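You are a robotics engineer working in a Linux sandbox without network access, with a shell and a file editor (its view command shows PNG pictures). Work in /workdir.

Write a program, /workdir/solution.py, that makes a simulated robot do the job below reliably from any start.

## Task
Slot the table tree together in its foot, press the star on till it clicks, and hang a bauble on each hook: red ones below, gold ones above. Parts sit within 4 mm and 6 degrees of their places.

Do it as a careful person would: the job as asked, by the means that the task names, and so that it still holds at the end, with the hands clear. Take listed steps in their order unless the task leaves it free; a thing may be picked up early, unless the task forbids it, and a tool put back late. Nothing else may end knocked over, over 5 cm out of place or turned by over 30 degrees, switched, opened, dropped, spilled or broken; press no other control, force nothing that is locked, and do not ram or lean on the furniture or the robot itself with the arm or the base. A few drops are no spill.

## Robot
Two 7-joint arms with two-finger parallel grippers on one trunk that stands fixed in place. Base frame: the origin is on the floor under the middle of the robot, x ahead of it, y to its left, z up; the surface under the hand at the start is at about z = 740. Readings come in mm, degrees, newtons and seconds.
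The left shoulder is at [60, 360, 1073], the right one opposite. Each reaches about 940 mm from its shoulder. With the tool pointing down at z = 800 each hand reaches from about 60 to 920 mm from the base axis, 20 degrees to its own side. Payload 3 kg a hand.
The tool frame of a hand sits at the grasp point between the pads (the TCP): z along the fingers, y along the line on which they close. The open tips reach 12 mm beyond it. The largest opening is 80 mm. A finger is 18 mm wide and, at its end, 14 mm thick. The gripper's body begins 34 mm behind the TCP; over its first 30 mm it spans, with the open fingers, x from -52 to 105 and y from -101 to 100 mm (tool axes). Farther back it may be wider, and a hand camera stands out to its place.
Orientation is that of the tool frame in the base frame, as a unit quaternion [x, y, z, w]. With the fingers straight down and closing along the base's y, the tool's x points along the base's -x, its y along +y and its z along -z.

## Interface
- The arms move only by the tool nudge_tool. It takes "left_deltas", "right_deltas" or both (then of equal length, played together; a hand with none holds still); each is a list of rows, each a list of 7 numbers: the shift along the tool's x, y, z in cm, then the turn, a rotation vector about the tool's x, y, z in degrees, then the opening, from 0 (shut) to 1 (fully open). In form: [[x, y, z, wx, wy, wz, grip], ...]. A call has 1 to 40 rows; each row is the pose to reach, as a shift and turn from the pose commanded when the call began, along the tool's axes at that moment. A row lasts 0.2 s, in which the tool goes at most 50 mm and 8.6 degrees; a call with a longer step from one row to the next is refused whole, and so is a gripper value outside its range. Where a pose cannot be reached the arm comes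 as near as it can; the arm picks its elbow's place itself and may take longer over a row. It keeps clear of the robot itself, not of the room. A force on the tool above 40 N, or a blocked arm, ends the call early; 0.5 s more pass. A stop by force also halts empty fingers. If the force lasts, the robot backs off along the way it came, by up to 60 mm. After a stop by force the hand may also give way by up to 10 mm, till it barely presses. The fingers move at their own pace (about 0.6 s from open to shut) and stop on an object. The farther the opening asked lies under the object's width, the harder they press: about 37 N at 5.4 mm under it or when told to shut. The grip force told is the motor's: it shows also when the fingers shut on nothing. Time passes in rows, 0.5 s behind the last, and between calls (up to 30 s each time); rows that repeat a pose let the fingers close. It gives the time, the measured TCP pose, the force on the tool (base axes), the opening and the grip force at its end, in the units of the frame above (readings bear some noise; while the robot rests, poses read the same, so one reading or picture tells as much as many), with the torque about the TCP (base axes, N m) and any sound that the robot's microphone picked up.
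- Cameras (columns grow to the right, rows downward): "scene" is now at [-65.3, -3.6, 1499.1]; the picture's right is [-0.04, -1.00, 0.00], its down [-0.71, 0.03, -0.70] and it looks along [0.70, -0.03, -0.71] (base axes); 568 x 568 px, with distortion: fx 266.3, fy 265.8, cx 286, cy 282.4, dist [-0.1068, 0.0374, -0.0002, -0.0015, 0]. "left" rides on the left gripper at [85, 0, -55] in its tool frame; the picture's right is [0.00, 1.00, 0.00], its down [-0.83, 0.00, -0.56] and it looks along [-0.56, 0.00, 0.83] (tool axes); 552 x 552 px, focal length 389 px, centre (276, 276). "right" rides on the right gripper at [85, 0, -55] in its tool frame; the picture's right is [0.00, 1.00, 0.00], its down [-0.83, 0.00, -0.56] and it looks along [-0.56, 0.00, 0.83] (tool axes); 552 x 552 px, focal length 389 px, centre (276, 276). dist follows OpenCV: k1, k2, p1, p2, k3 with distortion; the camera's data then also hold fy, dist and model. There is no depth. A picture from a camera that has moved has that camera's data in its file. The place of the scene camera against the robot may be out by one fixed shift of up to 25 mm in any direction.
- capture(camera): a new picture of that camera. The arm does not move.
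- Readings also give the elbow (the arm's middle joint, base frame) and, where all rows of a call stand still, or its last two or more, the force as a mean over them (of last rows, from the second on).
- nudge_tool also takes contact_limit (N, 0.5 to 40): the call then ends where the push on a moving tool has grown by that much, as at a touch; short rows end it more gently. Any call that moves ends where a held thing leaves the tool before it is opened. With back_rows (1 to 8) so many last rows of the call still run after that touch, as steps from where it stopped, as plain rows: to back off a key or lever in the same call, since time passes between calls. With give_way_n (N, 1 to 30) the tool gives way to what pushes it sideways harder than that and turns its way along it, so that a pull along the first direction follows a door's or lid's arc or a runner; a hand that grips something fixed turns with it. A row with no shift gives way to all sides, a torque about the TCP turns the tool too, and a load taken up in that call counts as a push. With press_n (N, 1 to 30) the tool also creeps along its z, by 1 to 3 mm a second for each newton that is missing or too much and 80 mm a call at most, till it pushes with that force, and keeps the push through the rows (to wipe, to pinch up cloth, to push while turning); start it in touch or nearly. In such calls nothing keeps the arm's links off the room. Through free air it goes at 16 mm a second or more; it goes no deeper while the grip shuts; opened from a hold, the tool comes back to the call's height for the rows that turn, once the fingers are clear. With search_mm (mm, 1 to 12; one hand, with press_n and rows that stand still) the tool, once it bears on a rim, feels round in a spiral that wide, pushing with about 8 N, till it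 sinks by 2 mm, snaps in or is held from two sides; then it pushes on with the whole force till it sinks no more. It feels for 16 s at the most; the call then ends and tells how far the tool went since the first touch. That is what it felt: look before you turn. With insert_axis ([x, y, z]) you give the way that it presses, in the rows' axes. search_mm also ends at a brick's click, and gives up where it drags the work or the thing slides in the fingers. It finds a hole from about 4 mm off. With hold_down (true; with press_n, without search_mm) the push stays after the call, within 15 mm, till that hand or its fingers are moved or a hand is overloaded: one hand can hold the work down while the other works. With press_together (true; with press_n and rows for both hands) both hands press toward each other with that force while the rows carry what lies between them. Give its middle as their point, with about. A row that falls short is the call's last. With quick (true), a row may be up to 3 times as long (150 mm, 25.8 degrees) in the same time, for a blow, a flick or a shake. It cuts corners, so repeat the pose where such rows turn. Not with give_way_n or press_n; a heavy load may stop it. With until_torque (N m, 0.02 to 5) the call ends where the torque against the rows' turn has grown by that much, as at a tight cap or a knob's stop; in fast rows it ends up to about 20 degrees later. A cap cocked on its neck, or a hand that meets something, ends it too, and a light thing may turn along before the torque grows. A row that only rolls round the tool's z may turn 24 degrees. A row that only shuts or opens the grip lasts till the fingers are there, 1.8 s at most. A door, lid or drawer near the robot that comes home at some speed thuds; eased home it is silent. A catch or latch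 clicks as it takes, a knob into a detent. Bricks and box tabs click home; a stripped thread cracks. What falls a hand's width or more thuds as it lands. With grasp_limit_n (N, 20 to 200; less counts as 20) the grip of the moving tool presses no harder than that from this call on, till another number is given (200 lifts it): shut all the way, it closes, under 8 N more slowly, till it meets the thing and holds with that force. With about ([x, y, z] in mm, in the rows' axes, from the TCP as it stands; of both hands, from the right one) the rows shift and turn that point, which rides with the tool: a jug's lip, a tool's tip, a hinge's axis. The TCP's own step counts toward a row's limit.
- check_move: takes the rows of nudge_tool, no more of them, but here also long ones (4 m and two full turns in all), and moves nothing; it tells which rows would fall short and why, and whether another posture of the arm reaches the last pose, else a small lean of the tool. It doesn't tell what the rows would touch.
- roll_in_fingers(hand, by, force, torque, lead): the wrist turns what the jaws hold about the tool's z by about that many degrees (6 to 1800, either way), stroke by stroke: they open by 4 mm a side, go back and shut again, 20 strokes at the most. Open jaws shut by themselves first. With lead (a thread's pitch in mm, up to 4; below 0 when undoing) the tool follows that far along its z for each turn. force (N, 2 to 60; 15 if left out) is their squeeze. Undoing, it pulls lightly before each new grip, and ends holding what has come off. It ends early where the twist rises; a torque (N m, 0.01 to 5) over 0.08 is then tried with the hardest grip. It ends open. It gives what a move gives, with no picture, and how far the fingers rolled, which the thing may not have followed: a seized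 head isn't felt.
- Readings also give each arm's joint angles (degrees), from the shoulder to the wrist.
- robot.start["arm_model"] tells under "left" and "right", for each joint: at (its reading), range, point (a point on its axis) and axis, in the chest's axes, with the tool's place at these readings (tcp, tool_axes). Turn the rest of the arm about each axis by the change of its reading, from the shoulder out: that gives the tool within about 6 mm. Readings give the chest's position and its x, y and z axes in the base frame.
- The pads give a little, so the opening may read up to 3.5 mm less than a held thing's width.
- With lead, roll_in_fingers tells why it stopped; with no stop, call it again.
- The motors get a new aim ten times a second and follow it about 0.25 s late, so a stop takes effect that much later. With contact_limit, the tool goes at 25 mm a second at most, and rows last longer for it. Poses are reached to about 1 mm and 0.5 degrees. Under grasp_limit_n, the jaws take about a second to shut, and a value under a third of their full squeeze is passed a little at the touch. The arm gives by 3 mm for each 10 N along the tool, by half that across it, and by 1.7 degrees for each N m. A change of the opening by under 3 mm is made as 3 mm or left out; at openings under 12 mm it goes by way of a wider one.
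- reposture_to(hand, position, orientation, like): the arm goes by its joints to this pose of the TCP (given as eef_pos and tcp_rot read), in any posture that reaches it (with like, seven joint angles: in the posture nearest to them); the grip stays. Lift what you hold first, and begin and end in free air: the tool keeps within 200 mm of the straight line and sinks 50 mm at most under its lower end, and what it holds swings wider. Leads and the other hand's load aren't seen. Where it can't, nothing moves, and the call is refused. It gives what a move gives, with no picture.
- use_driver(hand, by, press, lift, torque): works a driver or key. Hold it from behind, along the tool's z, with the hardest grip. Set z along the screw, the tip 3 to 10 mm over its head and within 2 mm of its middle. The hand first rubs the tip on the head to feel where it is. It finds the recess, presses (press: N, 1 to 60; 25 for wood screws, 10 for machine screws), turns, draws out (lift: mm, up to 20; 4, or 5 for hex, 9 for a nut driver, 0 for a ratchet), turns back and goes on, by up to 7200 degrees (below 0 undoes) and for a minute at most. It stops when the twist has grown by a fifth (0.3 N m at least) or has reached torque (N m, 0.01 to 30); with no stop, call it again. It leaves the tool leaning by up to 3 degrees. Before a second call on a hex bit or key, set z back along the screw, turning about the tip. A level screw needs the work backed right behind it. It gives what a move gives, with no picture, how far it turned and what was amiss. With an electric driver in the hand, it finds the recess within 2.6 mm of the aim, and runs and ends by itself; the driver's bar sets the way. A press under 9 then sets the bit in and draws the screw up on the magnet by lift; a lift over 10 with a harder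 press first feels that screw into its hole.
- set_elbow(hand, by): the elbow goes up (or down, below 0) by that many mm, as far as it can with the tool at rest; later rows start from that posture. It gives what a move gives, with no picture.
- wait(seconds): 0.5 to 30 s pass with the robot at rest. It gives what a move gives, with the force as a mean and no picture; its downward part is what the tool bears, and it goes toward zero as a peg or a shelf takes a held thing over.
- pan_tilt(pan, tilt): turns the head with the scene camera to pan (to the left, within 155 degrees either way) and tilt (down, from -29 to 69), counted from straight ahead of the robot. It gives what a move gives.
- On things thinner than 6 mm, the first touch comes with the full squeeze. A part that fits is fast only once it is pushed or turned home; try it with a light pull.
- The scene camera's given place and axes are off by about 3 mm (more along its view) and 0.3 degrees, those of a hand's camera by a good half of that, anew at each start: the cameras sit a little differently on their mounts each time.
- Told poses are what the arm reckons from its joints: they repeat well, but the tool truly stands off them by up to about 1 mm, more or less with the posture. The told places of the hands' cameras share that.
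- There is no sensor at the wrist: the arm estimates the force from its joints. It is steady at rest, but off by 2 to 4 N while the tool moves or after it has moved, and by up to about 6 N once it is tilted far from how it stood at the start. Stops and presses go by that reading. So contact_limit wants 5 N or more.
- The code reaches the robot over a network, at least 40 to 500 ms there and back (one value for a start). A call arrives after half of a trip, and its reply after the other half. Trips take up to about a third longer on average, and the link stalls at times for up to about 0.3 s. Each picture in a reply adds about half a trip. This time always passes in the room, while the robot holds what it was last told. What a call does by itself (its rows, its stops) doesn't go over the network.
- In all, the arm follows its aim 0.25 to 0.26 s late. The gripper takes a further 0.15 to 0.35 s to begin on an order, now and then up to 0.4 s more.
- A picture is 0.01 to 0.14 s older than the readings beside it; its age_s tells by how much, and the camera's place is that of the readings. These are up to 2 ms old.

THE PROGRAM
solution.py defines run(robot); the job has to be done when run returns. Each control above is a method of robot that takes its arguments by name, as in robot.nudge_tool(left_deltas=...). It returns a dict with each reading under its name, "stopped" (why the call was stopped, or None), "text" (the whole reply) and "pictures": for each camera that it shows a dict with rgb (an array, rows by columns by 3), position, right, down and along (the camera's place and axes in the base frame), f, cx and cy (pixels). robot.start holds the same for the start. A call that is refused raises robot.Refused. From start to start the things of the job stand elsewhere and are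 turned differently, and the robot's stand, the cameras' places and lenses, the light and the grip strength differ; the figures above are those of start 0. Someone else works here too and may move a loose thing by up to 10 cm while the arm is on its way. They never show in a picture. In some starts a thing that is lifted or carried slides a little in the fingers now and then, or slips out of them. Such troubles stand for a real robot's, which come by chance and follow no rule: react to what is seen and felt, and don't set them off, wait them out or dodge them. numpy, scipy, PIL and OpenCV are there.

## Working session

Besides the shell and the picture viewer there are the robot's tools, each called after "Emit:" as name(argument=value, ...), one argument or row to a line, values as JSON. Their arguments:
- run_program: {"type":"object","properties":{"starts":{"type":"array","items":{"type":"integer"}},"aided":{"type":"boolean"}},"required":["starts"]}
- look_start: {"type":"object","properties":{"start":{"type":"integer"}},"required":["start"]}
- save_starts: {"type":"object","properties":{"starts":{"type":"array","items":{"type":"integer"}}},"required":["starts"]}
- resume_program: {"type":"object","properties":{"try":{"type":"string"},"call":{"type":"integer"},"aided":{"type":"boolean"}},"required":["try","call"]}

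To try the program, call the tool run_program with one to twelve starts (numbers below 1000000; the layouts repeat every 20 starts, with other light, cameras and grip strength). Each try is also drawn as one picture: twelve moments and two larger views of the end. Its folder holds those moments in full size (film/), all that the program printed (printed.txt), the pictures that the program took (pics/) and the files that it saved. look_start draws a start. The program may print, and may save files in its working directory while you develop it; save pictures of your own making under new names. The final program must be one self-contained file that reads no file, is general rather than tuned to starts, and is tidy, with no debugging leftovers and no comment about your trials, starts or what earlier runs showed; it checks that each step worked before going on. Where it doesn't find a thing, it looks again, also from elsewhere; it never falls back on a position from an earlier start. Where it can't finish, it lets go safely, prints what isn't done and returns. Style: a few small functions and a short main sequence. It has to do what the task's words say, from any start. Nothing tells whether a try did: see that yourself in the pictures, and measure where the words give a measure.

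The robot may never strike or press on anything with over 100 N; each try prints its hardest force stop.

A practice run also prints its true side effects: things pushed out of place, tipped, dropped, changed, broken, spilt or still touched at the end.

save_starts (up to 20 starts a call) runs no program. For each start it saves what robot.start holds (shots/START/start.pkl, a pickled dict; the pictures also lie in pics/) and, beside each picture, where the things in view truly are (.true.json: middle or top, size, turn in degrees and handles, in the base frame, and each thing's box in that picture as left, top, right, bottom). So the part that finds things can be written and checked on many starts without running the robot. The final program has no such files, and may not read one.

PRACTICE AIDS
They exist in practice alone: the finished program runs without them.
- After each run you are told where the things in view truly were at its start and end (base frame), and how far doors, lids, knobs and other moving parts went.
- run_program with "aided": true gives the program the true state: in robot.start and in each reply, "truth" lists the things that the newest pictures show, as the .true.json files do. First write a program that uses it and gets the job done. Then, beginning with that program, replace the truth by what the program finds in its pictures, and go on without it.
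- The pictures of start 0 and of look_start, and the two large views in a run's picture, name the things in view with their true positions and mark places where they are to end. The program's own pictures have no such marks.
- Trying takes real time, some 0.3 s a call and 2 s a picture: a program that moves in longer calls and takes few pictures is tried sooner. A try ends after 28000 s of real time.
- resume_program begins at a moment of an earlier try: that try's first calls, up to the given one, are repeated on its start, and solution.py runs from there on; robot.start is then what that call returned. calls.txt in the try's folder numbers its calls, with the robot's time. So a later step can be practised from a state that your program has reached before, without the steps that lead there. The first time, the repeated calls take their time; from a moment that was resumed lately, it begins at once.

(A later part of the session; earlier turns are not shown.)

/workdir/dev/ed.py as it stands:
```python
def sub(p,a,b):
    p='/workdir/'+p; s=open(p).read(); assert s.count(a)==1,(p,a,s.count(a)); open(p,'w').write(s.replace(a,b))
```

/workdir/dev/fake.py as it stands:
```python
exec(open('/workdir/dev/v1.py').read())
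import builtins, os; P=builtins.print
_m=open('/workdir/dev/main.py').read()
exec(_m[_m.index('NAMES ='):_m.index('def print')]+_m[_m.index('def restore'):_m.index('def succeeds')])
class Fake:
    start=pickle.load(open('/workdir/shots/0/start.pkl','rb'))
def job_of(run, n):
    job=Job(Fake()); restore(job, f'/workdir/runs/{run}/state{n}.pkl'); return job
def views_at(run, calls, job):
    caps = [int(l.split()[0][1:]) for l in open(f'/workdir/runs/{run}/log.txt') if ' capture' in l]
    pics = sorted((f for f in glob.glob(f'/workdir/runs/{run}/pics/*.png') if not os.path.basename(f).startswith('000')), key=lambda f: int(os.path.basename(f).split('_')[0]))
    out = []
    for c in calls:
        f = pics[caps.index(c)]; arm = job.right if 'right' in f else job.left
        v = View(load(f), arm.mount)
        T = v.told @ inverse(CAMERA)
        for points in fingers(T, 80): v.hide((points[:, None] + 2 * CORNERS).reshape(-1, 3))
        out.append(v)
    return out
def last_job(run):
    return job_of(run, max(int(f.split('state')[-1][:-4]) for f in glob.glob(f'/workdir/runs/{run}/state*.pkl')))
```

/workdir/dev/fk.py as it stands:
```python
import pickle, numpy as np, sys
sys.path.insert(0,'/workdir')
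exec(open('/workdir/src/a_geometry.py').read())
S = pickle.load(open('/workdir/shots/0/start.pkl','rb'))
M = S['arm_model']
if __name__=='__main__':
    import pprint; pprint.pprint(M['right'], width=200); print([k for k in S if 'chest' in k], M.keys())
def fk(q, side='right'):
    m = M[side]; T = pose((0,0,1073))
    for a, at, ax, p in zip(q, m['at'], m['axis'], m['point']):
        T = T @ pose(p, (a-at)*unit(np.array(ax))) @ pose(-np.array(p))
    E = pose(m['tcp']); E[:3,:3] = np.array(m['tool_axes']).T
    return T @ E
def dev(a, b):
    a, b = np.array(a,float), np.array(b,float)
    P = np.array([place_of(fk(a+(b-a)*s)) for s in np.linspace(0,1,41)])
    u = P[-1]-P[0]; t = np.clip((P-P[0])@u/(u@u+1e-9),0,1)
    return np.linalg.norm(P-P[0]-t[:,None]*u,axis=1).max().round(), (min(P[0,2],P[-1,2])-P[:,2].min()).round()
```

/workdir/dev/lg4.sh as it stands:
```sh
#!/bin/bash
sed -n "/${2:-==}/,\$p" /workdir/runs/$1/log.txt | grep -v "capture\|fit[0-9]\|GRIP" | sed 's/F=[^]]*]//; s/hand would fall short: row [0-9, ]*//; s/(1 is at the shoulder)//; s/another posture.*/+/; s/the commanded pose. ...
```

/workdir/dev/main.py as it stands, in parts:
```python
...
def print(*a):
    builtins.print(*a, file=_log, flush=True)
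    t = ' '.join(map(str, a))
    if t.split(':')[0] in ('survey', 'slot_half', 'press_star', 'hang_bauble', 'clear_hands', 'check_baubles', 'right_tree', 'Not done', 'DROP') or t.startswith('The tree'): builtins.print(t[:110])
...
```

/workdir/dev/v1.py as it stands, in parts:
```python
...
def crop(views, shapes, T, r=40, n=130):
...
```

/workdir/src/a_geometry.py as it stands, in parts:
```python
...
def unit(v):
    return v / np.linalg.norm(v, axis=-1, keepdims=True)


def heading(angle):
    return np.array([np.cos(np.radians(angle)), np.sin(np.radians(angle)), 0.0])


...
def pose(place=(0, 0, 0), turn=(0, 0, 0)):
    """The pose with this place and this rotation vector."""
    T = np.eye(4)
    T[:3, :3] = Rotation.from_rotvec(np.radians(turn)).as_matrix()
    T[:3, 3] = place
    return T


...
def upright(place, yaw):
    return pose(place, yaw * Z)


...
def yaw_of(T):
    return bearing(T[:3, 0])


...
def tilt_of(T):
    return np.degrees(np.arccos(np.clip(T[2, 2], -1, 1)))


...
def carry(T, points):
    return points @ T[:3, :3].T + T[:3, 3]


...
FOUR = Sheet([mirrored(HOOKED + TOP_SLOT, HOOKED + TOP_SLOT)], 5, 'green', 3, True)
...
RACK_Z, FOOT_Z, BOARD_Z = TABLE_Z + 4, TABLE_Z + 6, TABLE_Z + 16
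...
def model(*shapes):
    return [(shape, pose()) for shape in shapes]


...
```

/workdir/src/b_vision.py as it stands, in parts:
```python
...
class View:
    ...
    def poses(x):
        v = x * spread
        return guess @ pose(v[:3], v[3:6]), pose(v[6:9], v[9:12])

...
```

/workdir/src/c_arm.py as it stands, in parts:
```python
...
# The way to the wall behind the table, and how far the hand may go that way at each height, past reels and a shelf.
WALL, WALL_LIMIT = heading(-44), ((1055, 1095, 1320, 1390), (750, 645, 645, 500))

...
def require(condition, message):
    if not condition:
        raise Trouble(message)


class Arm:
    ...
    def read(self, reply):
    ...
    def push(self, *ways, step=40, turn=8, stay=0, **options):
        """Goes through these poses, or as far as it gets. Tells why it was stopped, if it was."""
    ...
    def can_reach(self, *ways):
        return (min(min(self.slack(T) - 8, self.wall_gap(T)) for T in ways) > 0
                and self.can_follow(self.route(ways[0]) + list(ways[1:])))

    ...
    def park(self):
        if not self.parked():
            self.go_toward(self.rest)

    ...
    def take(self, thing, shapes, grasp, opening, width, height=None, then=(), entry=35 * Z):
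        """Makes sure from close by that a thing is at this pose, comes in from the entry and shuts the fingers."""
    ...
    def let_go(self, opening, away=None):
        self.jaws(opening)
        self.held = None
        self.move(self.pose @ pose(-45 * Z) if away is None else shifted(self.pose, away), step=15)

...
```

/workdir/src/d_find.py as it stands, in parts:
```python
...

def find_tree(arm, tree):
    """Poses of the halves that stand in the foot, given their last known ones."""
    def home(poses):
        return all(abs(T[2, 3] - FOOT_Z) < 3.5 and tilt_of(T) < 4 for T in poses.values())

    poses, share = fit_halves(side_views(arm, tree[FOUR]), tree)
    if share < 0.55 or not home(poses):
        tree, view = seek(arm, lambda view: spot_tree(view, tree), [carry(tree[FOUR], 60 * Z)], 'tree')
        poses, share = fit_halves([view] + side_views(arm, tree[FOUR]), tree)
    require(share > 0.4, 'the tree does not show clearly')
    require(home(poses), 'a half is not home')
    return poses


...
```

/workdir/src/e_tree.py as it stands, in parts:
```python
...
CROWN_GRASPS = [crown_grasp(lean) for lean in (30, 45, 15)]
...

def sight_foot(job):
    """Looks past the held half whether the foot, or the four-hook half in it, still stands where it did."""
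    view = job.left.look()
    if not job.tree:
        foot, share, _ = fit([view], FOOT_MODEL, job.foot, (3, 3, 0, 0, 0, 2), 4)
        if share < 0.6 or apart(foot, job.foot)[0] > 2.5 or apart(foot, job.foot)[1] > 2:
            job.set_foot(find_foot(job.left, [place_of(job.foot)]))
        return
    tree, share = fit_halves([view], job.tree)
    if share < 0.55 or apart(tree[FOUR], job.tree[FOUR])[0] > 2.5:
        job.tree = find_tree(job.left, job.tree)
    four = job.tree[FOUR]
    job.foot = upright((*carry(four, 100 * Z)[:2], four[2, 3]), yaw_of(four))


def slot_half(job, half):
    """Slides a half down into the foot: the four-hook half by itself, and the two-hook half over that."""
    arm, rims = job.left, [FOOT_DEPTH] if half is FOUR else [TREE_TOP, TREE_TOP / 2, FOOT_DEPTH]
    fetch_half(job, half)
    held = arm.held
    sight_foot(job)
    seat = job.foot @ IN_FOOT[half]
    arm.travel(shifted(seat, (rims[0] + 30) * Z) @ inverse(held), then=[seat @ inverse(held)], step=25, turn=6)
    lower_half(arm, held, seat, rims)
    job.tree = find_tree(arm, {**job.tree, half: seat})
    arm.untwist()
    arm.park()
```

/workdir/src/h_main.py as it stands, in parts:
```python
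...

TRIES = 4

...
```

Emit:
run_program(
  starts=[30,31,32,33,34,35,36,39],
  aided=true,
)

```text
start 30: the program ran to its end; ended at 409 s after 221 calls; force stops 0; side effects: none; picture: runs/078_start30/film.png
truly, at the start (base frame, mm): tree foot middle [728.0, -25.0, 750.0], turned -120.0 degrees; four-hook tree half middle [843.0, 180.0, 844.0], turned -138.0 degrees; two-hook tree half middle [806.0, 254.0, 850.0], turned -138.0 degrees; hanging bauble middle [451.0, -23.0, 776.0], turned -142.0 degrees; hanging bauble middle [440.0, -107.0, 776.0], turned -142.0 degrees; hanging bauble middle [403.0, -59.0, 776.0], turned -142.0 degrees; hanging bauble middle [488.0, -70.0, 776.0], turned -142.0 degrees; hanging bauble middle [356.0, -96.0, 776.0], turned -142.0 degrees; hanging bauble middle [392.0, -143.0, 776.0], turned -142.0 degrees; tree star middle [477.0, -154.0, 785.0], turned 128.0 degrees; bauble board middle [440.0, -107.0, 751.0], turned -142.0 degrees; tree board middle [829.0, 220.0, 748.0], turned -138.0 degrees
truly, at the end (base frame, mm): tree foot middle [728.0, -25.0, 750.0], turned -120.0 degrees; four-hook tree half middle [728.0, -26.0, 846.0], turned -120.0 degrees; two-hook tree half middle [720.0, -20.0, 852.0], turned 149.0 degrees; hanging bauble middle [452.0, -22.0, 776.0], turned -142.0 degrees; hanging bauble middle [441.0, -106.0, 776.0], turned -143.0 degrees; hanging bauble middle [404.0, -59.0, 776.0], turned -142.0 degrees; hanging bauble middle [488.0, -69.0, 776.0], turned -147.0 degrees; hanging bauble middle [356.0, -95.0, 776.0], turned -143.0 degrees; hanging bauble middle [393.0, -143.0, 776.0], turned -143.0 degrees; tree star middle [477.0, -154.0, 785.0], turned 127.0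 degrees; bauble board middle [441.0, -106.0, 751.0], turned -143.0 degrees
DROP: slot_half call 109 from [628.9  84.8 972.5]
slot_half: the held thing left the tool
Not done: hang a red bauble on the far side, hang a gold bauble on the far side, hang a red bauble on the left

start 31: the program ran to its end; ended at 465 s after 284 calls; force stops 0; side effects: none; picture: runs/078_start31/film.png
truly, at the start (base frame, mm): tree foot middle [728.0, -4.0, 750.0], turned -158.0 degrees; four-hook tree half middle [944.0, 93.0, 844.0], turned -105.0 degrees; two-hook tree half middle [872.0, 134.0, 850.0], turned -105.0 degrees; hanging bauble middle [528.0, -88.0, 776.0], turned -134.0 degrees; hanging bauble middle [530.0, -173.0, 776.0], turned -134.0 degrees; hanging bauble middle [487.0, -131.0, 776.0], turned -134.0 degrees; hanging bauble middle [572.0, -129.0, 776.0], turned -134.0 degrees; hanging bauble middle [446.0, -175.0, 776.0], turned -134.0 degrees; hanging bauble middle [489.0, -216.0, 776.0], turned -134.0 degrees; tree star middle [574.0, -214.0, 785.0], turned 136.0 degrees; bauble board middle [530.0, -173.0, 751.0], turned -134.0 degrees
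truly, at the end (base frame, mm): tree foot middle [729.0, -5.0, 750.0], turned -158.0 degrees; four-hook tree half middle [728.0, -5.0, 846.0], turned -158.0 degrees; two-hook tree half middle [724.0, 5.0, 852.0], turned 112.0 degrees; hanging bauble middle [528.0, -88.0, 776.0], turned -134.0 degrees; hanging bauble middle [530.0, -173.0, 776.0], turned -134.0 degrees; hanging bauble middle [487.0, -131.0, 776.0], turned -134.0 degrees; hanging bauble middle [572.0, -129.0, 776.0], turned -134.0 degrees; hanging bauble middle [446.0, -175.0, 776.0], turned -134.0 degrees; hanging bauble middle [489.0, -216.0, 776.0], turned -134.0 degrees; tree star middle [574.0, -214.0, 785.0], turned 136.0 degrees; bauble board middle [530.0, -173.0, 751.0], turned -134.0 degrees
DROP: slot_half call 79 from [718.8 141.6 970.5]
slot_half: the held thing left the tool
slot_half: stopped in row 3 (right hand): the arm was blocked (hand on something outside); the commanded pose 
slot_half: the right hand fell short by 101 mm, 0 degrees
Not done: hang a red bauble on the far side, hang a gold bauble on the far side, hang a red bauble on the left

start 32: the program ran to its end; ended at 557 s after 291 calls; force stops 0; side effects: none; picture: runs/078_start32/film.png
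truly, at the start (base frame, mm): tree foot middle [701.0, -38.0, 750.0], turned -162.0 degrees; four-hook tree half middle [861.0, 140.0, 844.0], turned -111.0 degrees; two-hook tree half middle [794.0, 189.0, 850.0], turned -111.0 degrees; hanging bauble middle [474.0, 2.0, 776.0], turned -134.0 degrees; hanging bauble middle [475.0, -83.0, 776.0], turned -134.0 degrees; hanging bauble middle [432.0, -41.0, 776.0], turned -134.0 degrees; hanging bauble middle [517.0, -40.0, 776.0], turned -134.0 degrees; hanging bauble middle [390.0, -84.0, 776.0], turned -134.0 degrees; hanging bauble middle [433.0, -126.0, 776.0], turned -134.0 degrees; tree star middle [518.0, -125.0, 785.0], turned 136.0 degrees; bauble board middle [475.0, -83.0, 751.0], turned -134.0 degrees; tree board middle [829.0, 169.0, 748.0], turned -111.0 degrees
truly, at the end (base frame, mm): tree foot middle [701.0, -38.0, 750.0], turned -160.0 degrees; four-hook tree half middle [702.0, -38.0, 846.0], turned -160.0 degrees; two-hook tree half middle [655.0, 80.0, 742.0], turned 94.0 degrees; hanging bauble middle [474.0, 2.0, 776.0], turned -134.0 degrees; hanging bauble middle [475.0, -83.0, 776.0], turned -134.0 degrees; hanging bauble middle [432.0, -41.0, 776.0], turned -134.0 degrees; hanging bauble middle [517.0, -40.0, 776.0], turned -135.0 degrees; hanging bauble middle [390.0, -84.0, 776.0], turned -134.0 degrees; hanging bauble middle [433.0, -126.0, 776.0], turned -134.0 degrees; tree star middle [518.0, -125.0, 785.0], turned 136.0 degrees; bauble board middle [475.0, -83.0, 751.0], turned -134.0 degrees
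DROP: slot_half call 125 from [618.5  75.5 972.2]
slot_half: the held thing left the tool
slot_half: a half is not home
slot_half: a half is not home
slot_half: a half is not home
Not done: slot the two-hook half in, press the star on, hang a red bauble on the far side, hang a gold bauble

start 33: the program ran to its end; ended at 420 s after 242 calls; force stops 0; side effects: none; picture: runs/078_start33/film.png
truly, at the start (base frame, mm): tree foot middle [679.0, -4.0, 750.0], turned -113.0 degrees; four-hook tree half middle [840.0, 127.0, 844.0], turned -161.0 degrees; two-hook tree half middle [834.0, 210.0, 850.0], turned -161.0 degrees; hanging bauble middle [484.0, -48.0, 776.0], turned -115.0 degrees; hanging bauble middle [512.0, -127.0, 776.0], turned -115.0 degrees; hanging bauble middle [458.0, -102.0, 776.0], turned -115.0 degrees; hanging bauble middle [538.0, -73.0, 776.0], turned -115.0 degrees; hanging bauble middle [432.0, -156.0, 776.0], turned -115.0 degrees; hanging bauble middle [487.0, -182.0, 776.0], turned -115.0 degrees; tree star middle [567.0, -153.0, 785.0], turned 155.0 degrees; bauble board middle [512.0, -127.0, 751.0], turned -115.0 degrees; tree board middle [842.0, 170.0, 748.0], turned -161.0 degrees
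truly, at the end (base frame, mm): tree foot middle [678.0, -5.0, 750.0], turned -113.0 degrees; four-hook tree half middle [678.0, -5.0, 846.0], turned -113.0 degrees; two-hook tree half middle [667.0, 0.0, 852.0], turned 157.0 degrees; hanging bauble middle [484.0, -48.0, 776.0], turned -115.0 degrees; hanging bauble middle [512.0, -127.0, 776.0], turned -115.0 degrees; hanging bauble middle [458.0, -102.0, 776.0], turned -115.0 degrees; hanging bauble middle [538.0, -73.0, 776.0], turned -115.0 degrees; hanging bauble middle [432.0, -156.0, 776.0], turned -115.0 degrees; hanging bauble middle [487.0, -182.0, 776.0], turned -115.0 degrees; tree star middle [567.0, -153.0, 785.0], turned 155.0 degrees; bauble board middle [512.0, -127.0, 751.0], turned -115.0 degrees
DROP: slot_half call 60 from [543.2  73.4 972. ]
slot_half: the held thing left the tool
slot_half: the left hand fell short by 64 mm, 28 degrees
slot_half: the left hand fell short by 11 mm, 18 degrees
Not done: hang a red bauble on the far side, hang a gold bauble on the far side, hang a red bauble on the left

start 34: the program ran to its end; ended at 341 s after 193 calls; force stops 0; side effects: none; picture: runs/078_start34/film.png
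truly, at the start (base frame, mm): tree foot middle [723.0, -13.0, 750.0], turned -137.0 degrees; four-hook tree half middle [851.0, 167.0, 844.0], turned -100.0 degrees; two-hook tree half middle [776.0, 202.0, 850.0], turned -100.0 degrees; hanging bauble middle [553.0, -22.0, 776.0], turned -145.0 degrees; hanging bauble middle [538.0, -106.0, 776.0], turned -145.0 degrees; hanging bauble middle [504.0, -57.0, 776.0], turned -145.0 degrees; hanging bauble middle [587.0, -71.0, 776.0], turned -145.0 degrees; hanging bauble middle [455.0, -92.0, 776.0], turned -145.0 degrees; hanging bauble middle [489.0, -141.0, 776.0], turned -145.0 degrees; tree star middle [573.0, -155.0, 785.0], turned 125.0 degrees; bauble board middle [538.0, -106.0, 751.0], turned -145.0 degrees; tree board middle [815.0, 190.0, 748.0], turned -100.0 degrees
truly, at the end (base frame, mm): tree foot middle [722.0, -13.0, 750.0], turned -137.0 degrees; four-hook tree half middle [721.0, -13.0, 846.0], turned -137.0 degrees; two-hook tree half middle [714.0, -5.0, 852.0], turned 133.0 degrees; hanging bauble middle [553.0, -22.0, 776.0], turned -145.0 degrees; hanging bauble middle [538.0, -106.0, 776.0], turned -145.0 degrees; hanging bauble middle [504.0, -57.0, 776.0], turned -145.0 degrees; hanging bauble middle [587.0, -71.0, 776.0], turned -145.0 degrees; hanging bauble middle [455.0, -92.0, 776.0], turned -145.0 degrees; hanging bauble middle [489.0, -141.0, 776.0], turned -145.0 degrees; tree star middle [573.0, -155.0, 785.0], turned 125.0 degrees; bauble board middle [538.0, -106.0, 751.0], turned -145.0 degrees
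DROP: slot_half call 77 from [802.9 130.4 903.5]
slot_half: the held thing left the tool
Not done: hang a red bauble on the far side, hang a gold bauble on the far side, hang a red bauble on the left

start 35: the program ran to its end; ended at 433 s after 218 calls; force stops 0; side effects: none; picture: runs/078_start35/film.png
truly, at the start (base frame, mm): tree foot middle [741.0, 5.0, 750.0], turned -133.0 degrees; four-hook tree half middle [865.0, 196.0, 844.0], turned -105.0 degrees; two-hook tree half middle [793.0, 238.0, 850.0], turned -105.0 degrees; hanging bauble middle [565.0, -89.0, 776.0], turned -172.0 degrees; hanging bauble middle [514.0, -157.0, 776.0], turned -172.0 degrees; hanging bauble middle [506.0, -98.0, 776.0], turned -172.0 degrees; hanging bauble middle [574.0, -148.0, 776.0], turned -172.0 degrees; hanging bauble middle [446.0, -107.0, 776.0], turned -172.0 degrees; hanging bauble middle [455.0, -166.0, 776.0], turned -172.0 degrees; tree star middle [523.0, -217.0, 785.0], turned 98.0 degrees; bauble board middle [514.0, -157.0, 751.0], turned -172.0 degrees; tree board middle [831.0, 222.0, 748.0], turned -105.0 degrees
truly, at the end (base frame, mm): tree foot middle [741.0, 5.0, 750.0], turned -133.0 degrees; four-hook tree half middle [742.0, 6.0, 846.0], turned -133.0 degrees; two-hook tree half middle [734.0, 13.0, 852.0], turned 137.0 degrees; hanging bauble middle [565.0, -89.0, 776.0], turned -172.0 degrees; hanging bauble middle [514.0, -157.0, 776.0], turned -172.0 degrees; hanging bauble middle [506.0, -98.0, 776.0], turned -172.0 degrees; hanging bauble middle [574.0, -148.0, 776.0], turned -172.0 degrees; hanging bauble middle [446.0, -107.0, 776.0], turned -172.0 degrees; hanging bauble middle [455.0, -166.0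, 776.0], turned -172.0 degrees; tree star middle [523.0, -217.0, 785.0], turned 98.0 degrees; bauble board middle [514.0, -157.0, 751.0], turned -172.0 degrees
DROP: slot_half call 123 from [758.6 234.  905.2]
slot_half: the held thing left the tool
Not done: hang a red bauble on the far side, hang a gold bauble on the far side, hang a red bauble on the left

start 36: the program ran to its end; ended at 402 s after 217 calls; force stops 0; side effects: none; picture: runs/078_start36/film.png
truly, at the start (base frame, mm): tree foot middle [673.0, 7.0, 750.0], turned -137.0 degrees; four-hook tree half middle [903.0, 86.0, 844.0], turned -115.0 degrees; two-hook tree half middle [840.0, 140.0, 850.0], turned -115.0 degrees; hanging bauble middle [584.0, -61.0, 776.0], turned -149.0 degrees; hanging bauble middle [563.0, -143.0, 776.0], turned -149.0 degrees; hanging bauble middle [532.0, -92.0, 776.0], turned -149.0 degrees; hanging bauble middle [615.0, -113.0, 776.0], turned -149.0 degrees; hanging bauble middle [481.0, -123.0, 776.0], turned -149.0 degrees; hanging bauble middle [512.0, -174.0, 776.0], turned -149.0 degrees; tree star middle [594.0, -195.0, 785.0], turned 121.0 degrees; bauble board middle [563.0, -143.0, 751.0], turned -149.0 degrees; tree board middle [874.0, 118.0, 748.0], turned -115.0 degrees
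truly, at the end (base frame, mm): tree foot middle [673.0, 8.0, 750.0], turned -137.0 degrees; four-hook tree half middle [674.0, 8.0, 846.0], turned -137.0 degrees; two-hook tree half middle [666.0, 15.0, 852.0], turned 133.0 degrees; hanging bauble middle [591.0, -67.0, 771.0], turned -134.0 degrees; hanging bauble middle [564.0, -144.0, 776.0], turned -149.0 degrees; hanging bauble middle [539.0, -100.0, 769.0], turned -144.0 degrees; hanging bauble middle [615.0, -113.0, 776.0], turned -149.0 degrees; hanging bauble middle [481.0, -123.0, 776.0], turned -149.0 degrees; hanging bauble middle [512.0, -174.0, 776.0], turned -149.0 degrees; tree star middle [594.0, -195.0, 785.0], turned 121.0 degrees; bauble board middle [563.0, -143.0, 751.0], turned -149.0 degrees
DROP: slot_half call 88 from [618.8  34.6 971.6]
slot_half: the held thing left the tool
Not done: hang a red bauble on the far side, hang a gold bauble on the far side, hang a red bauble on the left

start 39: the program ran to its end; ended at 431 s after 203 calls; force stops 0; side effects: none; picture: runs/078_start39/film.png
truly, at the start (base frame, mm): tree foot middle [731.0, 2.0, 750.0], turned -169.0 degrees; four-hook tree half middle [848.0, 162.0, 844.0], turned -125.0 degrees; two-hook tree half middle [794.0, 225.0, 850.0], turned -125.0 degrees; hanging bauble middle [545.0, -33.0, 776.0], turned -133.0 degrees; hanging bauble middle [548.0, -118.0, 776.0], turned -133.0 degrees; hanging bauble middle [504.0, -77.0, 776.0], turned -133.0 degrees; hanging bauble middle [589.0, -74.0, 776.0], turned -133.0 degrees; hanging bauble middle [463.0, -120.0, 776.0], turned -133.0 degrees; hanging bauble middle [507.0, -161.0, 776.0], turned -133.0 degrees; tree star middle [592.0,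 -159.0, 785.0], turned 137.0 degrees; bauble board middle [548.0, -118.0, 751.0], turned -133.0 degrees; tree board middle [824.0, 198.0, 748.0], turned -125.0 degrees
truly, at the end (base frame, mm): tree foot middle [731.0, 2.0, 750.0], turned -170.0 degrees; four-hook tree half middle [731.0, 2.0, 846.0], turned -170.0 degrees; two-hook tree half middle [729.0, 13.0, 852.0], turned 100.0 degrees; hanging bauble middle [545.0, -33.0, 776.0], turned -133.0 degrees; hanging bauble middle [548.0, -118.0, 776.0], turned -133.0 degrees; hanging bauble middle [504.0, -77.0, 776.0], turned -133.0 degrees; hanging bauble middle [585.0, -78.0, 775.0], turned 128.0 degrees; hanging bauble middle [463.0, -120.0, 776.0], turned -133.0 degrees; hanging bauble middle [507.0, -161.0, 776.0], turned -133.0 degrees; tree star middle [592.0, -159.0, 785.0], turned 137.0 degrees; bauble board middle [548.0, -118.0, 751.0], turned -133.0 degrees
DROP: slot_half call 60 from [609.1  85.9 972.9]
slot_half: the held thing left the tool
Not done: hang a red bauble on the far side, hang a gold bauble on the far side, hang a red bauble on the left
```

```bash
cd /workdir; cp -r src src_bak7; f() { dev/lg4.sh $1 "DROP" 600 | grep -v "elbow\|reposture" | grep -m$4 -B$3 "$2" | cut -c1-165; }; echo 32; f 078_start32 "^slot_half: a half" 24 1; echo 31; f 078_start31 "^slot_half: \(stopped\|the right\)" 5 2; echo 33; f 078_start33 "^slot_half: the left" 5 2
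```

```text
32
 #171 t=312 r 28 p=[587, 34, 1128] w=6 q=[0, 7, 40, 112, -22, 38, 52] 
 #172 t=319 l 24 p=[599, 259, 1086] w=32 q=[14, 37, -33, 98, 85, 137, 106] 
 slip right [-0. 0. 0.] [-0. 0 -0. ]
 #174 t=323 l 4 p=[567, 265, 1144] w=32 q=[32, 7, -46, 116, 68, 104, 113] 
 #175 t=329 l 28 {'contact_limit': 10} p=[543, 142, 1111] w=32 q=[39, 3, -37, 125, 74, 88, 114] 
 #176 t=332 l 4 p=[543, 142, 1111] w=5 q=[39, 3, -37, 125, 74, 88, 114] 
 #177 t=334 r 4 p=[586, 34, 1128] w=30 q=[0, 6, 40, 112, -22, 38, 52] 
 #178 t=337 r 9 p=[529, 15, 1243] w=30 q=[0, -10, 38, 112, -4, 50, 40] 
 #180 t=340 r 13 p=[368, -309, 1050] w=30 q=[1, -51, 9, 167, 7, 54, 4] 
 #181 check left (row 2: joint 7 at its end ; short 
 #182 check left (row 2: joint 7 at its end ; short by 4
 #183 t=344 l 7 p=[489, 19, 1080] w=5 q=[-48, 1, 69, 132, 84, 72, 111] 
 #187 t=355 l 12 p=[589, 26, 1146] w=5 q=[7, 3, 26, 108, -2, 54, 4] 
 #189 t=359 r 13 p=[483, -192, 1129] w=79 q=[54, -40, -36, 156, 28, 20, -67] 
 #192 t=363 r 12 p=[369, -309, 1049] w=79 q=[1, -50, 9, 167, 8, 53, 4] 
 slip left [0. 0. 0.] [-0. 0 -0. ]
 fit_halves 0.54 four [697 -41 746] yaw -163 tilt [-2 0]
 #195 t=369 l 11 p=[530, -129, 1011] w=5 q=[26, 22, 25, 105, -34, 46, 68] 
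 #198 t=374 l 17 p=[535, 63, 1013] w=5 q=[14, 0, 17, 134, 21, 30, -47] 
 fit_halves 0.24 four [701 -41 747] yaw -166 tilt [-1 0]
 #201 t=379 l 16 p=[558, -67, 1026] w=5 q=[19, 22, 25, 97, -10, 62, 15] 
 #204 t=385 l 16 p=[523, -136, 1011] w=5 q=[32, 21, 20, 105, -31, 46, 67] 
 #207 t=390 l 18 p=[530, 57, 1011] w=5 q=[21, 0, 11, 134, 21, 30, -48] 
 fit_halves 0.82 four [702 -37 749] yaw -160 tilt [-2 6]
slot_half: a half is not home
31
 #107 check right (row 27: joint 7 at its end ; short by 3 mm and 58 degrees; +
 #108 check right (row 27: joint 7 at its end ; short by 3 mm and 49 degrees; +
 #109 check right (row 27: joint 7 at its end ; short by 3 mm and 55 degrees; +
 #112 t=170 r 24 p=[731, -49, 833] w=61 q=[16, 59, 11, 61, 3, 70, -5] the right wrist leant on something, up to 16 N
 #114 t=171 r 5 p=[736, -44, 829] w=61 q=[16, 60, 11, 61, 4, 68, -2] the right wrist leant on something, up to 60 N | 
slot_half: stopped in row 3 (right hand): the arm was blocked (hand on something outside); 
--
 #161 t=262 l 4 p=[524, 194, 1191] w=31 q=[82, 39, -105, 111, 78, 128, 108] 
 #162 t=268 l 27 {'contact_limit': 10} p=[483, 91, 1125] w=31 q=[100, 45, -106, 124, 87, 120, 109] 
 #163 t=270 l 4 p=[483, 91, 1125] w=4 q=[100, 45, -106, 124, 86, 120, 109] 
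 #164 t=271 r 4 p=[448, -22, 1076] w=67 q=[-35, -42, 77, 130, 10, 52, -29] 
 #165 t=272 r 9 p=[435, -12, 1100] w=67 q=[-30, -38, 74, 129, 4, 56, -24] 
slot_half: the right hand fell short by 101 mm, 0 degrees
33
 #100 t=156 r 32 p=[529, -1, 1155] w=5 q=[41, -8, -5, 124, 15, 38, -57] 
 #101 t=165 l 40 p=[524, 250, 1080] w=32 q=[98, -68, -102, 127, -138, -32, -144] 
 #102 t=166 l 1 p=[522, 249, 1081] w=32 q=[99, -69, -102, 126, -140, -33, -141] 
 slip right [ 0. 0. -0.] [ 0. -0 -0. ]
 #104 t=169 l 4 p=[526, 250, 1082] w=32 q=[100, -74, -98, 122, -154, -33, -127] 
slot_half: the left hand fell short by 64 mm, 28 degrees
--
 #118 t=192 l 14 p=[371, 431, 1048] w=32 q=[2, -50, -17, 166, -14, 54, -3] 
 #120 t=195 r 14 p=[491, -19, 1079] w=5 q=[18, 0, 20, 117, 0, 63, 19] 
 #125 t=202 r 14 p=[370, -311, 1049] w=5 q=[8, -49, 2, 167, 0, 53, 9] 
 #129 t=209 r 30 p=[491, 11, 1159] w=5 q=[38, -9, 0, 122, 17, 49, -48] 
 #130 t=217 l 40 p=[480, 272, 1082] w=32 q=[69, -99, -94, 161, -63, 23, -209] 
slot_half: the left hand fell short by 11 mm, 18 degrees
```

```bash
cd /workdir; grep "^  #11[2-4] \|^  #165 " runs/078_start31/log.txt | cut -c1-420; grep -h "spot_anyhow" runs/078_start31/log.txt | head -3; cat > /tmp/t1.py <<'EOT'
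exec(open('/workdir/dev/fk.py').read().replace("if __name__=='__main__'","if 0"))
np.set_printoptions(precision=0, suppress=True)
W = heading(-44)
def pts(q, side='right'):
    m = M[side]; T = pose((0,0,1073)); out=[]; axs=[]
    for a, at, ax, p in zip(q, m['at'], m['axis'], m['point']):
        out.append(carry(T, np.array(p))); axs.append(T[:3,:3]@np.array(ax)); T = T @ pose(p, (a-at)*unit(np.array(ax))) @ pose(-np.array(p))
    return out, axs
for q in ([16, 59, 11, 61, 3, 70, -5],[16, 60, 11, 61, 4, 68, -2],[35,20,-26,122,91,116,-29],[29,33,-20,115,97,124,-2],[-30, -38, 74, 129, 4, 56, -24]):
    T = fk(q); f = carry(T, -207*Z); p, a = pts(q)
    print(q, 'flange', f, round(f@W), 'elbow', p[3], round(p[3]@W), 'wrist', p[5], round(p[5]@W), 'hinge', (100*a[5]), 'z', 100*T[:3,2])
EOT
python /tmp/t1.py; ls runs/078_start31/film; grep -n "capture" runs/078_start32/log.txt | sed -n '28,40p' | tr '\n' ' '; ls runs/078_start32/pics/*.png | sed -n '31,43p' | tr '\n' ' '
```

```text
  #112 t=170.3 r 24  p=[731.9, -49.3, 833.2] F=[-1.6, 0.3, 0.0] w=61.9 q=[16, 59, 11, 61, 3, 70, -5] the right wrist leant on something, up to 16 N
  #113 capture {'camera': 'right'}
  #114 t=171.5 r 5  p=[736.7, -44.3, 829.7] F=[-2.0, 0.3, -0.6] w=61.9 q=[16, 60, 11, 61, 4, 68, -2] the right wrist leant on something, up to 60 N | hardest press of base, trunk or arm so far: 56 N | stopped in row 3 (right hand): the arm was blocked (hand on something outside); the commanded pose is now the measured one
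  #165 t=272.9 r 9  p=[435.0, -12.7, 1100.6] F=[-0.5, -0.7, -0.9] w=67.3 q=[-30, -38, 74, 129, 4, 56, -24] hardest press of base, trunk or arm so far: 56 N
  spot_anyhow 0.56 [612.9  79.2 955.3] yaw -85.5 tilt [-156.6   -7.1]
  spot_anyhow 0.86 [803.9 -60.2 756.6] yaw -85.5 tilt [85.6 10.1]
  spot_anyhow 0.90 [804.2 -60.7 755.9] yaw 94.5 tilt [-85.7 -10.1]
[16, 59, 11, 61, 3, 70, -5] flange [ 778.  -69. 1036.] 607 elbow [ 356. -259. 1166.] 436 wrist [ 697. -102. 1050.] 573 hinge [-34.  92.  21.] z [-23.  13. -96.]
[16, 60, 11, 61, 4, 68, -2] flange [ 778.  -70. 1025.] 608 elbow [ 358. -258. 1161.] 437 wrist [ 697. -102. 1039.] 572 hinge [-32.  92.  22.] z [-22.  16. -96.]
[35, 20, -26, 122, 91, 116, -29] flange [ 583. -230. 1040.] 579 elbow [ 226. -288. 1345.] 363 wrist [ 537. -268. 1106.] 572 hinge [74. 22. 64.] z [-43.  88.  21.]
[29, 33, -20, 115, 97, 124, -2] flange [ 603. -215.  961.] 584 elbow [ 281. -270. 1296.] 390 wrist [ 567. -261. 1026.] 589 hinge [81. 16. 56.] z [-41.  84.  36.]
[-30, -38, 74, 129, 4, 56, -24] flange [ 340.   55. 1266.] 207 elbow [ -53. -203. 1336.] 103 wrist [ 276.   -4. 1256.] 201 hinge [-52.  66. -54.] z [ 44. -33. -83.]
00_0s.png
01_24s.png
02_44s.png
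03_69s.png
04_95s.png
05_113s.png
06_160s.png
07_193s.png
08_262s.png
09_332s.png
10_390s.png
11_465s.png
113:  #118 capture {'camera': 'left'} 136:  #142 capture {'camera': 'left'} 140:  #145 capture {'camera': 'left'} 142:  #148 capture {'camera': 'left'} 152:  #158 capture {'camera': 'right'} 164:  #173 capture {'camera': 'left'} 182:  #190 capture {'camera': 'right'} 186:  #193 capture {'camera': 'left'} 189:  #196 capture {'camera': 'left'} 191:  #199 capture {'camera': 'left'} 194:  #202 capture {'camera': 'left'} 196:  #205 capture {'camera': 'left'} 198:  #208 capture {'camera': 'left'} runs/078_start32/pics/143_left.png runs/078_start32/pics/171_left.png runs/078_start32/pics/174_left.png runs/078_start32/pics/178_left.png runs/078_start32/pics/189_right.png runs/078_start32/pics/206_left.png runs/078_start32/pics/226_right.png runs/078_start32/pics/229_left.png runs/078_start32/pics/232_left.png runs/078_start32/pics/235_left.png runs/078_start32/pics/239_left.png runs/078_start32/pics/242_left.png runs/078_start32/pics/245_left.png 
```

```bash
cd /workdir; python - <<'EOT'
import cv2, numpy as np
a=[cv2.resize(cv2.imread(f'runs/078_start32/pics/{n}_left.png'),(400,400)) for n in (229,232,235,239)]
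cv2.imwrite('pics/tmp.png', np.hstack(a))
EOT
```

```text
(no output)
```

View /workdir/pics/tmp.png

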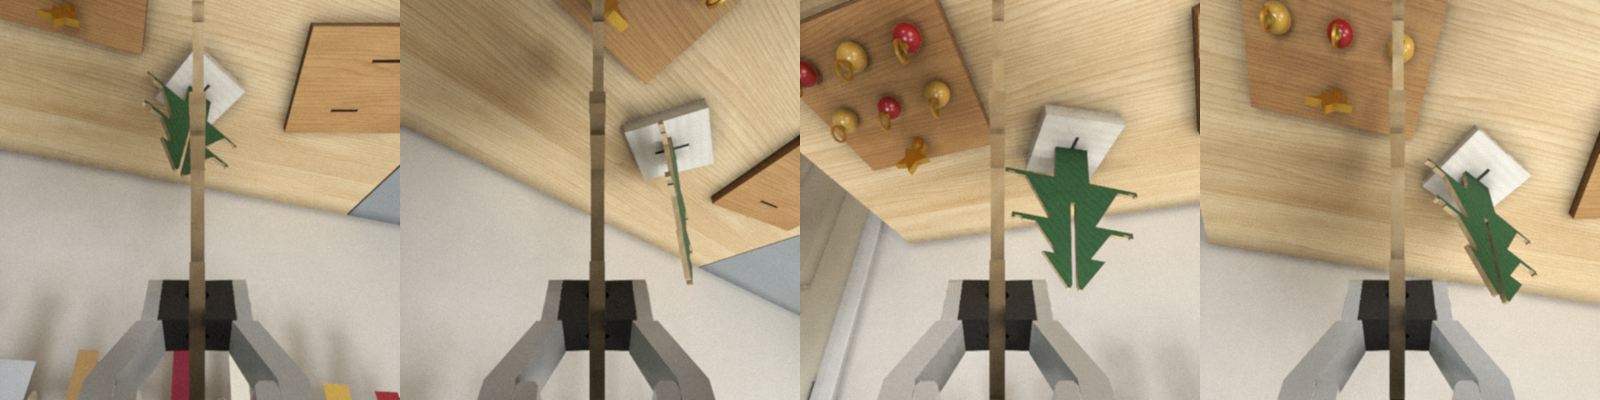

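```bash
cd /workdir; sed -n '/^DROP/,$p' runs/078_start32/log.txt | grep "fit_halves\|^slot\|^==" | cut -c1-100; tail -9 runs/078_start32/log.txt | cut -c1-150; cat > /tmp/t2.py <<'EOT'
exec(open('/workdir/dev/fake.py').read())
job = last_job('078_start32')
vs = views_at('078_start32', [199, 202, 148], job)
T = upright((702,-37.5,749), -160.5) @ pose(turn=(-2.3, 6.3, 0))
T2 = upright((701,-38,746), -160)
cv2.imwrite('/workdir/pics/tmp.png', np.vstack([crop(vs, [(FOUR, pose(-100*Z))], S @ pose(100*Z), 130, 380) for S in (T, T2)]))
EOT
python /tmp/t2.py
```

```text
slot_half: the held thing left the tool
  fit_halves 0.99 four [702.3 -37.6 748.8] yaw -160.6 tilt [-3.9  6.7]
  fit_halves 0.27 four [700.1 -41.8 748.6] yaw -167.0 tilt [-1.6  0.6]
  fit_halves 0.30 four [702.7 -40.1 747.8] yaw -164.4 tilt [-2.2 -0.1]
  fit_halves 0.54 four [697.3 -41.1 746.8] yaw -163.5 tilt [-2.7  0.7]
  fit_halves 0.24 four [701.6 -41.5 747.7] yaw -166.9 tilt [-1.5  0.6]
  fit_halves 0.82 four [702.5 -37.7 749.2] yaw -160.6 tilt [-2.6  6.6]
slot_half: a half is not home
  fit_halves 0.49 four [698.2 -41.2 746.5] yaw -163.6 tilt [-2.7  0.4]
  fit_halves 0.25 four [701.  -41.2 748.3] yaw -166.7 tilt [-1.4  0.8]
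  fit_halves 0.82 four [702.4 -37.9 749.3] yaw -160.5 tilt [-2.6  6.6]
slot_half: a half is not home
  fit_halves 0.54 four [697.5 -41.1 747. ] yaw -163.4 tilt [-2.7  0.9]
  fit_halves 0.25 four [700.1 -41.7 749.3] yaw -167.5 tilt [-0.8 -0. ]
  fit_halves 0.80 four [702.1 -37.5 749.5] yaw -160.5 tilt [-2.6  6.6]
slot_half: a half is not home
== clear_hands [] call 274 t 517.3
  #281 elbow left 531.5 [3, 0, 35, 117, 0, 63, 18] None
  #282 reposture left 533.0 [3.2, -0.2, 35.2, 117.3, 0.0, 63.1, 18.5] None
  #284 t=537.6 l 17  p=[371.1, 430.6, 1048.1] F=[-2.1, -1.6, -0.1] w=5.0 q=[-12, -48, -3, 166, 1, 52, -14] 
  #286 t=544.3 l 27  p=[563.3, 47.3, 964.7] F=[-1.5, -1.1, -0.2] w=5.0 q=[11, 15, 22, 117, -8, 48, 6] 
  #287 t=549.3 l 21 {'contact_limit': 6} p=[563.6, 47.8, 927.1] F=[-0.4, -1.9, 4.2] w=5.0 q=[12, 19, 21, 118, -10, 44, 6] 
  #288 t=551.4 l 4  p=[563.6, 47.5, 924.1] F=[0.7, -0.7, 0.0] w=21.1 q=[12, 19, 21, 118, -10, 43, 6] 
  #289 t=552.9 l 3  p=[562.2, 48.6, 969.2] F=[-1.2, -1.2, -1.1] w=21.1 q=[11, 14, 22, 117, -7, 49, 5] 
  #291 t=557.0 l 15  p=[369.3, 429.6, 1051.0] F=[-0.6, -2.1, -1.3] w=21.1 q=[-12, -49, -2, 166, 1, 53, -14] 
Not done: slot the two-hook half in, press the star on, hang a red bauble on the far side, hang a gold bauble on the far side, hang a red bauble on th
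```

View /workdir/pics/tmp.png

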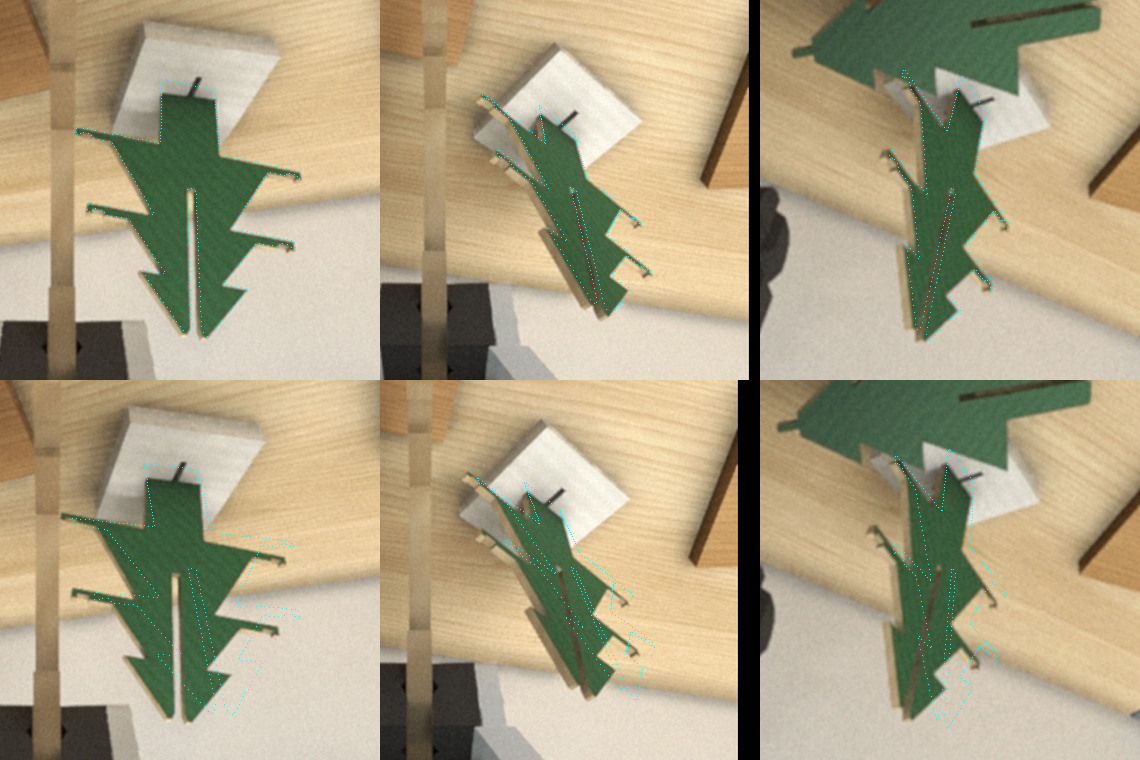

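```bash
cd /workdir; cat > /tmp/e.py <<'EOT'
exec(open('/workdir/dev/ed.py').read())
sub('src/c_arm.py', '((1055, 1095, 1320, 1390)', '((1040, 1078, 1320, 1390)')
sub('src/h_main.py', 'TRIES = 4', 'TRIES = 6')
sub('src/d_find.py', '''def find_tree(arm, tree):
    """Poses of the halves that stand in the foot, given their last known ones."""
    def home(poses):
        return all(abs(T[2, 3] - FOOT_Z) < 3.5 and tilt_of(T) < 4 for T in poses.values())

''', '''def seated(tree):
    return all(abs(T[2, 3] - FOOT_Z) < 3.5 and tilt_of(T) < 4 for T in tree.values())


def find_tree(arm, tree):
    """Poses of the halves that stand in the foot, given their last known ones."""
''')
sub('src/d_find.py', 'or not home(poses):', 'or not seated(poses):')
sub('src/d_find.py', '''    require(home(poses), 'a half is not home')
''', '')
sub('src/e_tree.py', '''def sight_foot(job):''', '''def reseat(arm, four):
    """Sets the four-hook half upright, which is cocked in the foot at this pose."""
    for T, grasp in itertools.product((four, four @ pose(turn=180 * Z)), CROWN_GRASPS):
        start, end = T @ grasp, upright((*T[:2, 3], FOOT_Z), yaw_of(T)) @ grasp
        if arm.can_reach(start, end):
            arm.take(T, model(FOUR), grasp, 32, 5, entry=-35 * start[:3, 2])
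            arm.push(end, step=1.5, turn=1, contact_limit=15)
            arm.let_go(32)
            return arm.park()


def sight_foot(job):''')
sub('src/e_tree.py', '''        job.tree = find_tree(job.left, job.tree)
    four = job.tree[FOUR]
''', '''        job.tree = find_tree(job.left, job.tree)
    if not seated(job.tree):
        job.left.park()
        reseat(job.right, job.tree[FOUR])
        job.tree = find_tree(job.left, job.tree)
        require(seated(job.tree), 'the four-hook half is cocked in the foot')
    four = job.tree[FOUR]
''')
sub('src/e_tree.py', '''    job.tree = find_tree(arm, {**job.tree, half: seat})
''', '''    tree = find_tree(arm, {**job.tree, half: seat})
    require(seated(tree), 'the half is not home')
    job.tree = tree
''')
EOT
python /tmp/e.py; python dev/mkres.py 078_start32 078_start31
```

```text
078_start32 127
078_start31 81
```

Emit:
resume_program(
  try="078_start32",
  call=127,
  aided=true,
)

```text
start 32: the program ran to its end; ended at 613 s after 213 calls; force stops 0; side effects: none; picture: runs/079_start32/film.png
truly, at the start (base frame, mm): tree foot middle [701.0, -38.0, 750.0], turned -162.0 degrees; four-hook tree half middle [861.0, 140.0, 844.0], turned -111.0 degrees; two-hook tree half middle [794.0, 189.0, 850.0], turned -111.0 degrees; hanging bauble middle [474.0, 2.0, 776.0], turned -134.0 degrees; hanging bauble middle [475.0, -83.0, 776.0], turned -134.0 degrees; hanging bauble middle [432.0, -41.0, 776.0], turned -134.0 degrees; hanging bauble middle [517.0, -40.0, 776.0], turned -134.0 degrees; hanging bauble middle [390.0, -84.0, 776.0], turned -134.0 degrees; hanging bauble middle [433.0, -126.0, 776.0], turned -134.0 degrees; tree star middle [518.0, -125.0, 785.0], turned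 136.0 degrees; bauble board middle [475.0, -83.0, 751.0], turned -134.0 degrees; tree board middle [829.0, 169.0, 748.0], turned -111.0 degrees
truly, at the end (base frame, mm): tree foot middle [701.0, -36.0, 750.0], turned -161.0 degrees; four-hook tree half middle [701.0, -36.0, 846.0], turned -161.0 degrees; two-hook tree half middle [697.0, -26.0, 852.0], turned 109.0 degrees; hanging bauble middle [474.0, 2.0, 776.0], turned -134.0 degrees; hanging bauble middle [475.0, -83.0, 776.0], turned -134.0 degrees; hanging bauble middle [432.0, -41.0, 776.0], turned -134.0 degrees; hanging bauble middle [517.0, -40.0, 776.0], turned -136.0 degrees; hanging bauble middle [390.0, -84.0, 776.0], turned -134.0 degrees; hanging bauble middle [433.0, -126.0, 776.0], turned -134.0 degrees; tree star middle [518.0, -125.0, 785.0], turned 136.0 degrees; bauble board middle [475.0, -83.0, 751.0], turned -134.0 degrees
slot_half: the left hand fell short by 68 mm, 34 degrees
```

```bash
cd /workdir; dev/lg4.sh 079_start32 "==" 600 | grep -v "elbow\|reposture" > /tmp/l.txt; grep -B7 "^slot_half" /tmp/l.txt | cut -c1-150; echo ...; sed -n '/0.8[0-9] four/,$p' /tmp/l.txt | head -24 | cut -c1-150
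```

```text
 #92 t=355 l 12 p=[370, 430, 1050] w=30 q=[6, -51, -21, 165, -18, 55, 0] 
 #94 t=359 r 13 p=[372, -310, 1048] w=5 q=[12, -49, -2, 167, -4, 52, 12] 
 #98 t=367 r 32 p=[478, 70, 1151] w=5 q=[40, -7, 6, 124, 1, 34, -37] 
 #99 t=376 l 40 p=[479, 317, 1065] w=30 q=[84, -83, -97, 130, -164, -33, -123] 
 #100 t=377 l 1 p=[479, 314, 1065] w=30 q=[84, -83, -97, 131, -164, -32, -124] 
 slip right [ 0. -0. -0.] [0. 0 0. ]
 #102 t=381 l 5 p=[479, 313, 1066] w=30 q=[84, -83, -97, 131, -164, -32, -124] 
slot_half: the left hand fell short by 68 mm, 34 degrees
...
 fit_halves 0.81 four [702 -37 749] yaw -160 tilt [-2 6]
 #161 t=502 l 18 p=[368, 429, 1049] w=5 q=[8, -52, -22, 166, -19, 55, 2] 
 #165 t=510 r 14 p=[641, -82, 968] w=31 q=[-22, 23, 45, 129, -10, 2, -12] 
 #167 t=512 r 3 p=[648, -67, 948] w=31 q=[32, 20, -7, 127, -10, -4, 17] 
 #168 t=516 r 9 {'contact_limit': 10} p=[667, -58, 920] w=31 q=[32, 26, -7, 122, -9, -5, 17] 
 #169 t=518 r 4 p=[667, -57, 920] w=4 q=[33, 27, -8, 122, -9, -5, 18] 
 #170 t=522 r 15 {'contact_limit': 15} p=[683, -43, 921] w=4 q=[32, 28, -6, 114, -9, 8, 16] 
 #171 t=524 r 4 p=[683, -43, 921] w=31 q=[32, 28, -6, 114, -9, 8, 16] 
 #172 t=525 r 4 p=[662, -51, 959] w=31 q=[32, 21, -6, 120, -9, 10, 17] 
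 #174 t=530 r 14 p=[370, -311, 1050] w=31 q=[19, -50, -9, 166, -11, 54, 18] 
 #176 t=536 l 26 p=[522, -137, 1012] w=5 q=[30, 21, 21, 104, -32, 46, 68] 
 #179 t=542 l 22 p=[527, 56, 1014] w=5 q=[19, -1, 13, 134, 20, 30, -46] 
 fit_halves 0.17 four [704 -34 749] yaw -157 tilt [-1 6]
 #182 t=547 l 15 p=[552, -71, 1030] w=5 q=[25, 21, 18, 98, -7, 62, 13] 
 #185 t=552 l 13 p=[531, -126, 1011] w=5 q=[36, 20, 14, 105, -29, 44, 66] 
 #188 t=557 l 18 p=[536, 67, 1011] w=5 q=[25, 0, 5, 134, 22, 30, -48] 
 fit_halves 0.88 four [701 -36 746] yaw -160 tilt [ 0 -0. ]
 #191 t=563 l 20 p=[693, -17, 1147] w=5 q=[21, 17, 6, 96, 45, 41, -72] 
 #192 t=565 l 6 {'contact_limit': 15} p=[694, -16, 1125] w=5 q=[21, 18, 7, 97, 46, 39, -74] 
 #193 t=570 l 18 {'contact_limit': 7} p=[694, -16, 1098] w=5 q=[20, 20, 8, 98, 48, 37, -77] 
 #194 t=574 l 16 {'contact_limit': 15} p=[694, -16, 1025] w=5 q=[21, 25, 8, 101, 56, 31, -86] 
 #195 t=578 l 19 {'contact_limit': 7} p=[692, -15, 999] w=5 q=[20, 27, 10, 102, 58, 29, -90] 
 #196 t=582 l 13 {'contact_limit': 15} p=[693, -17, 940] w=5 q=[18, 33, 12, 101, 63, 26, -97] 
 #197 t=586 l 18 {'contact_limit': 7} p=[695, -16, 917] w=5 q=[18, 36, 13, 100, 64, 25, -99] 
```

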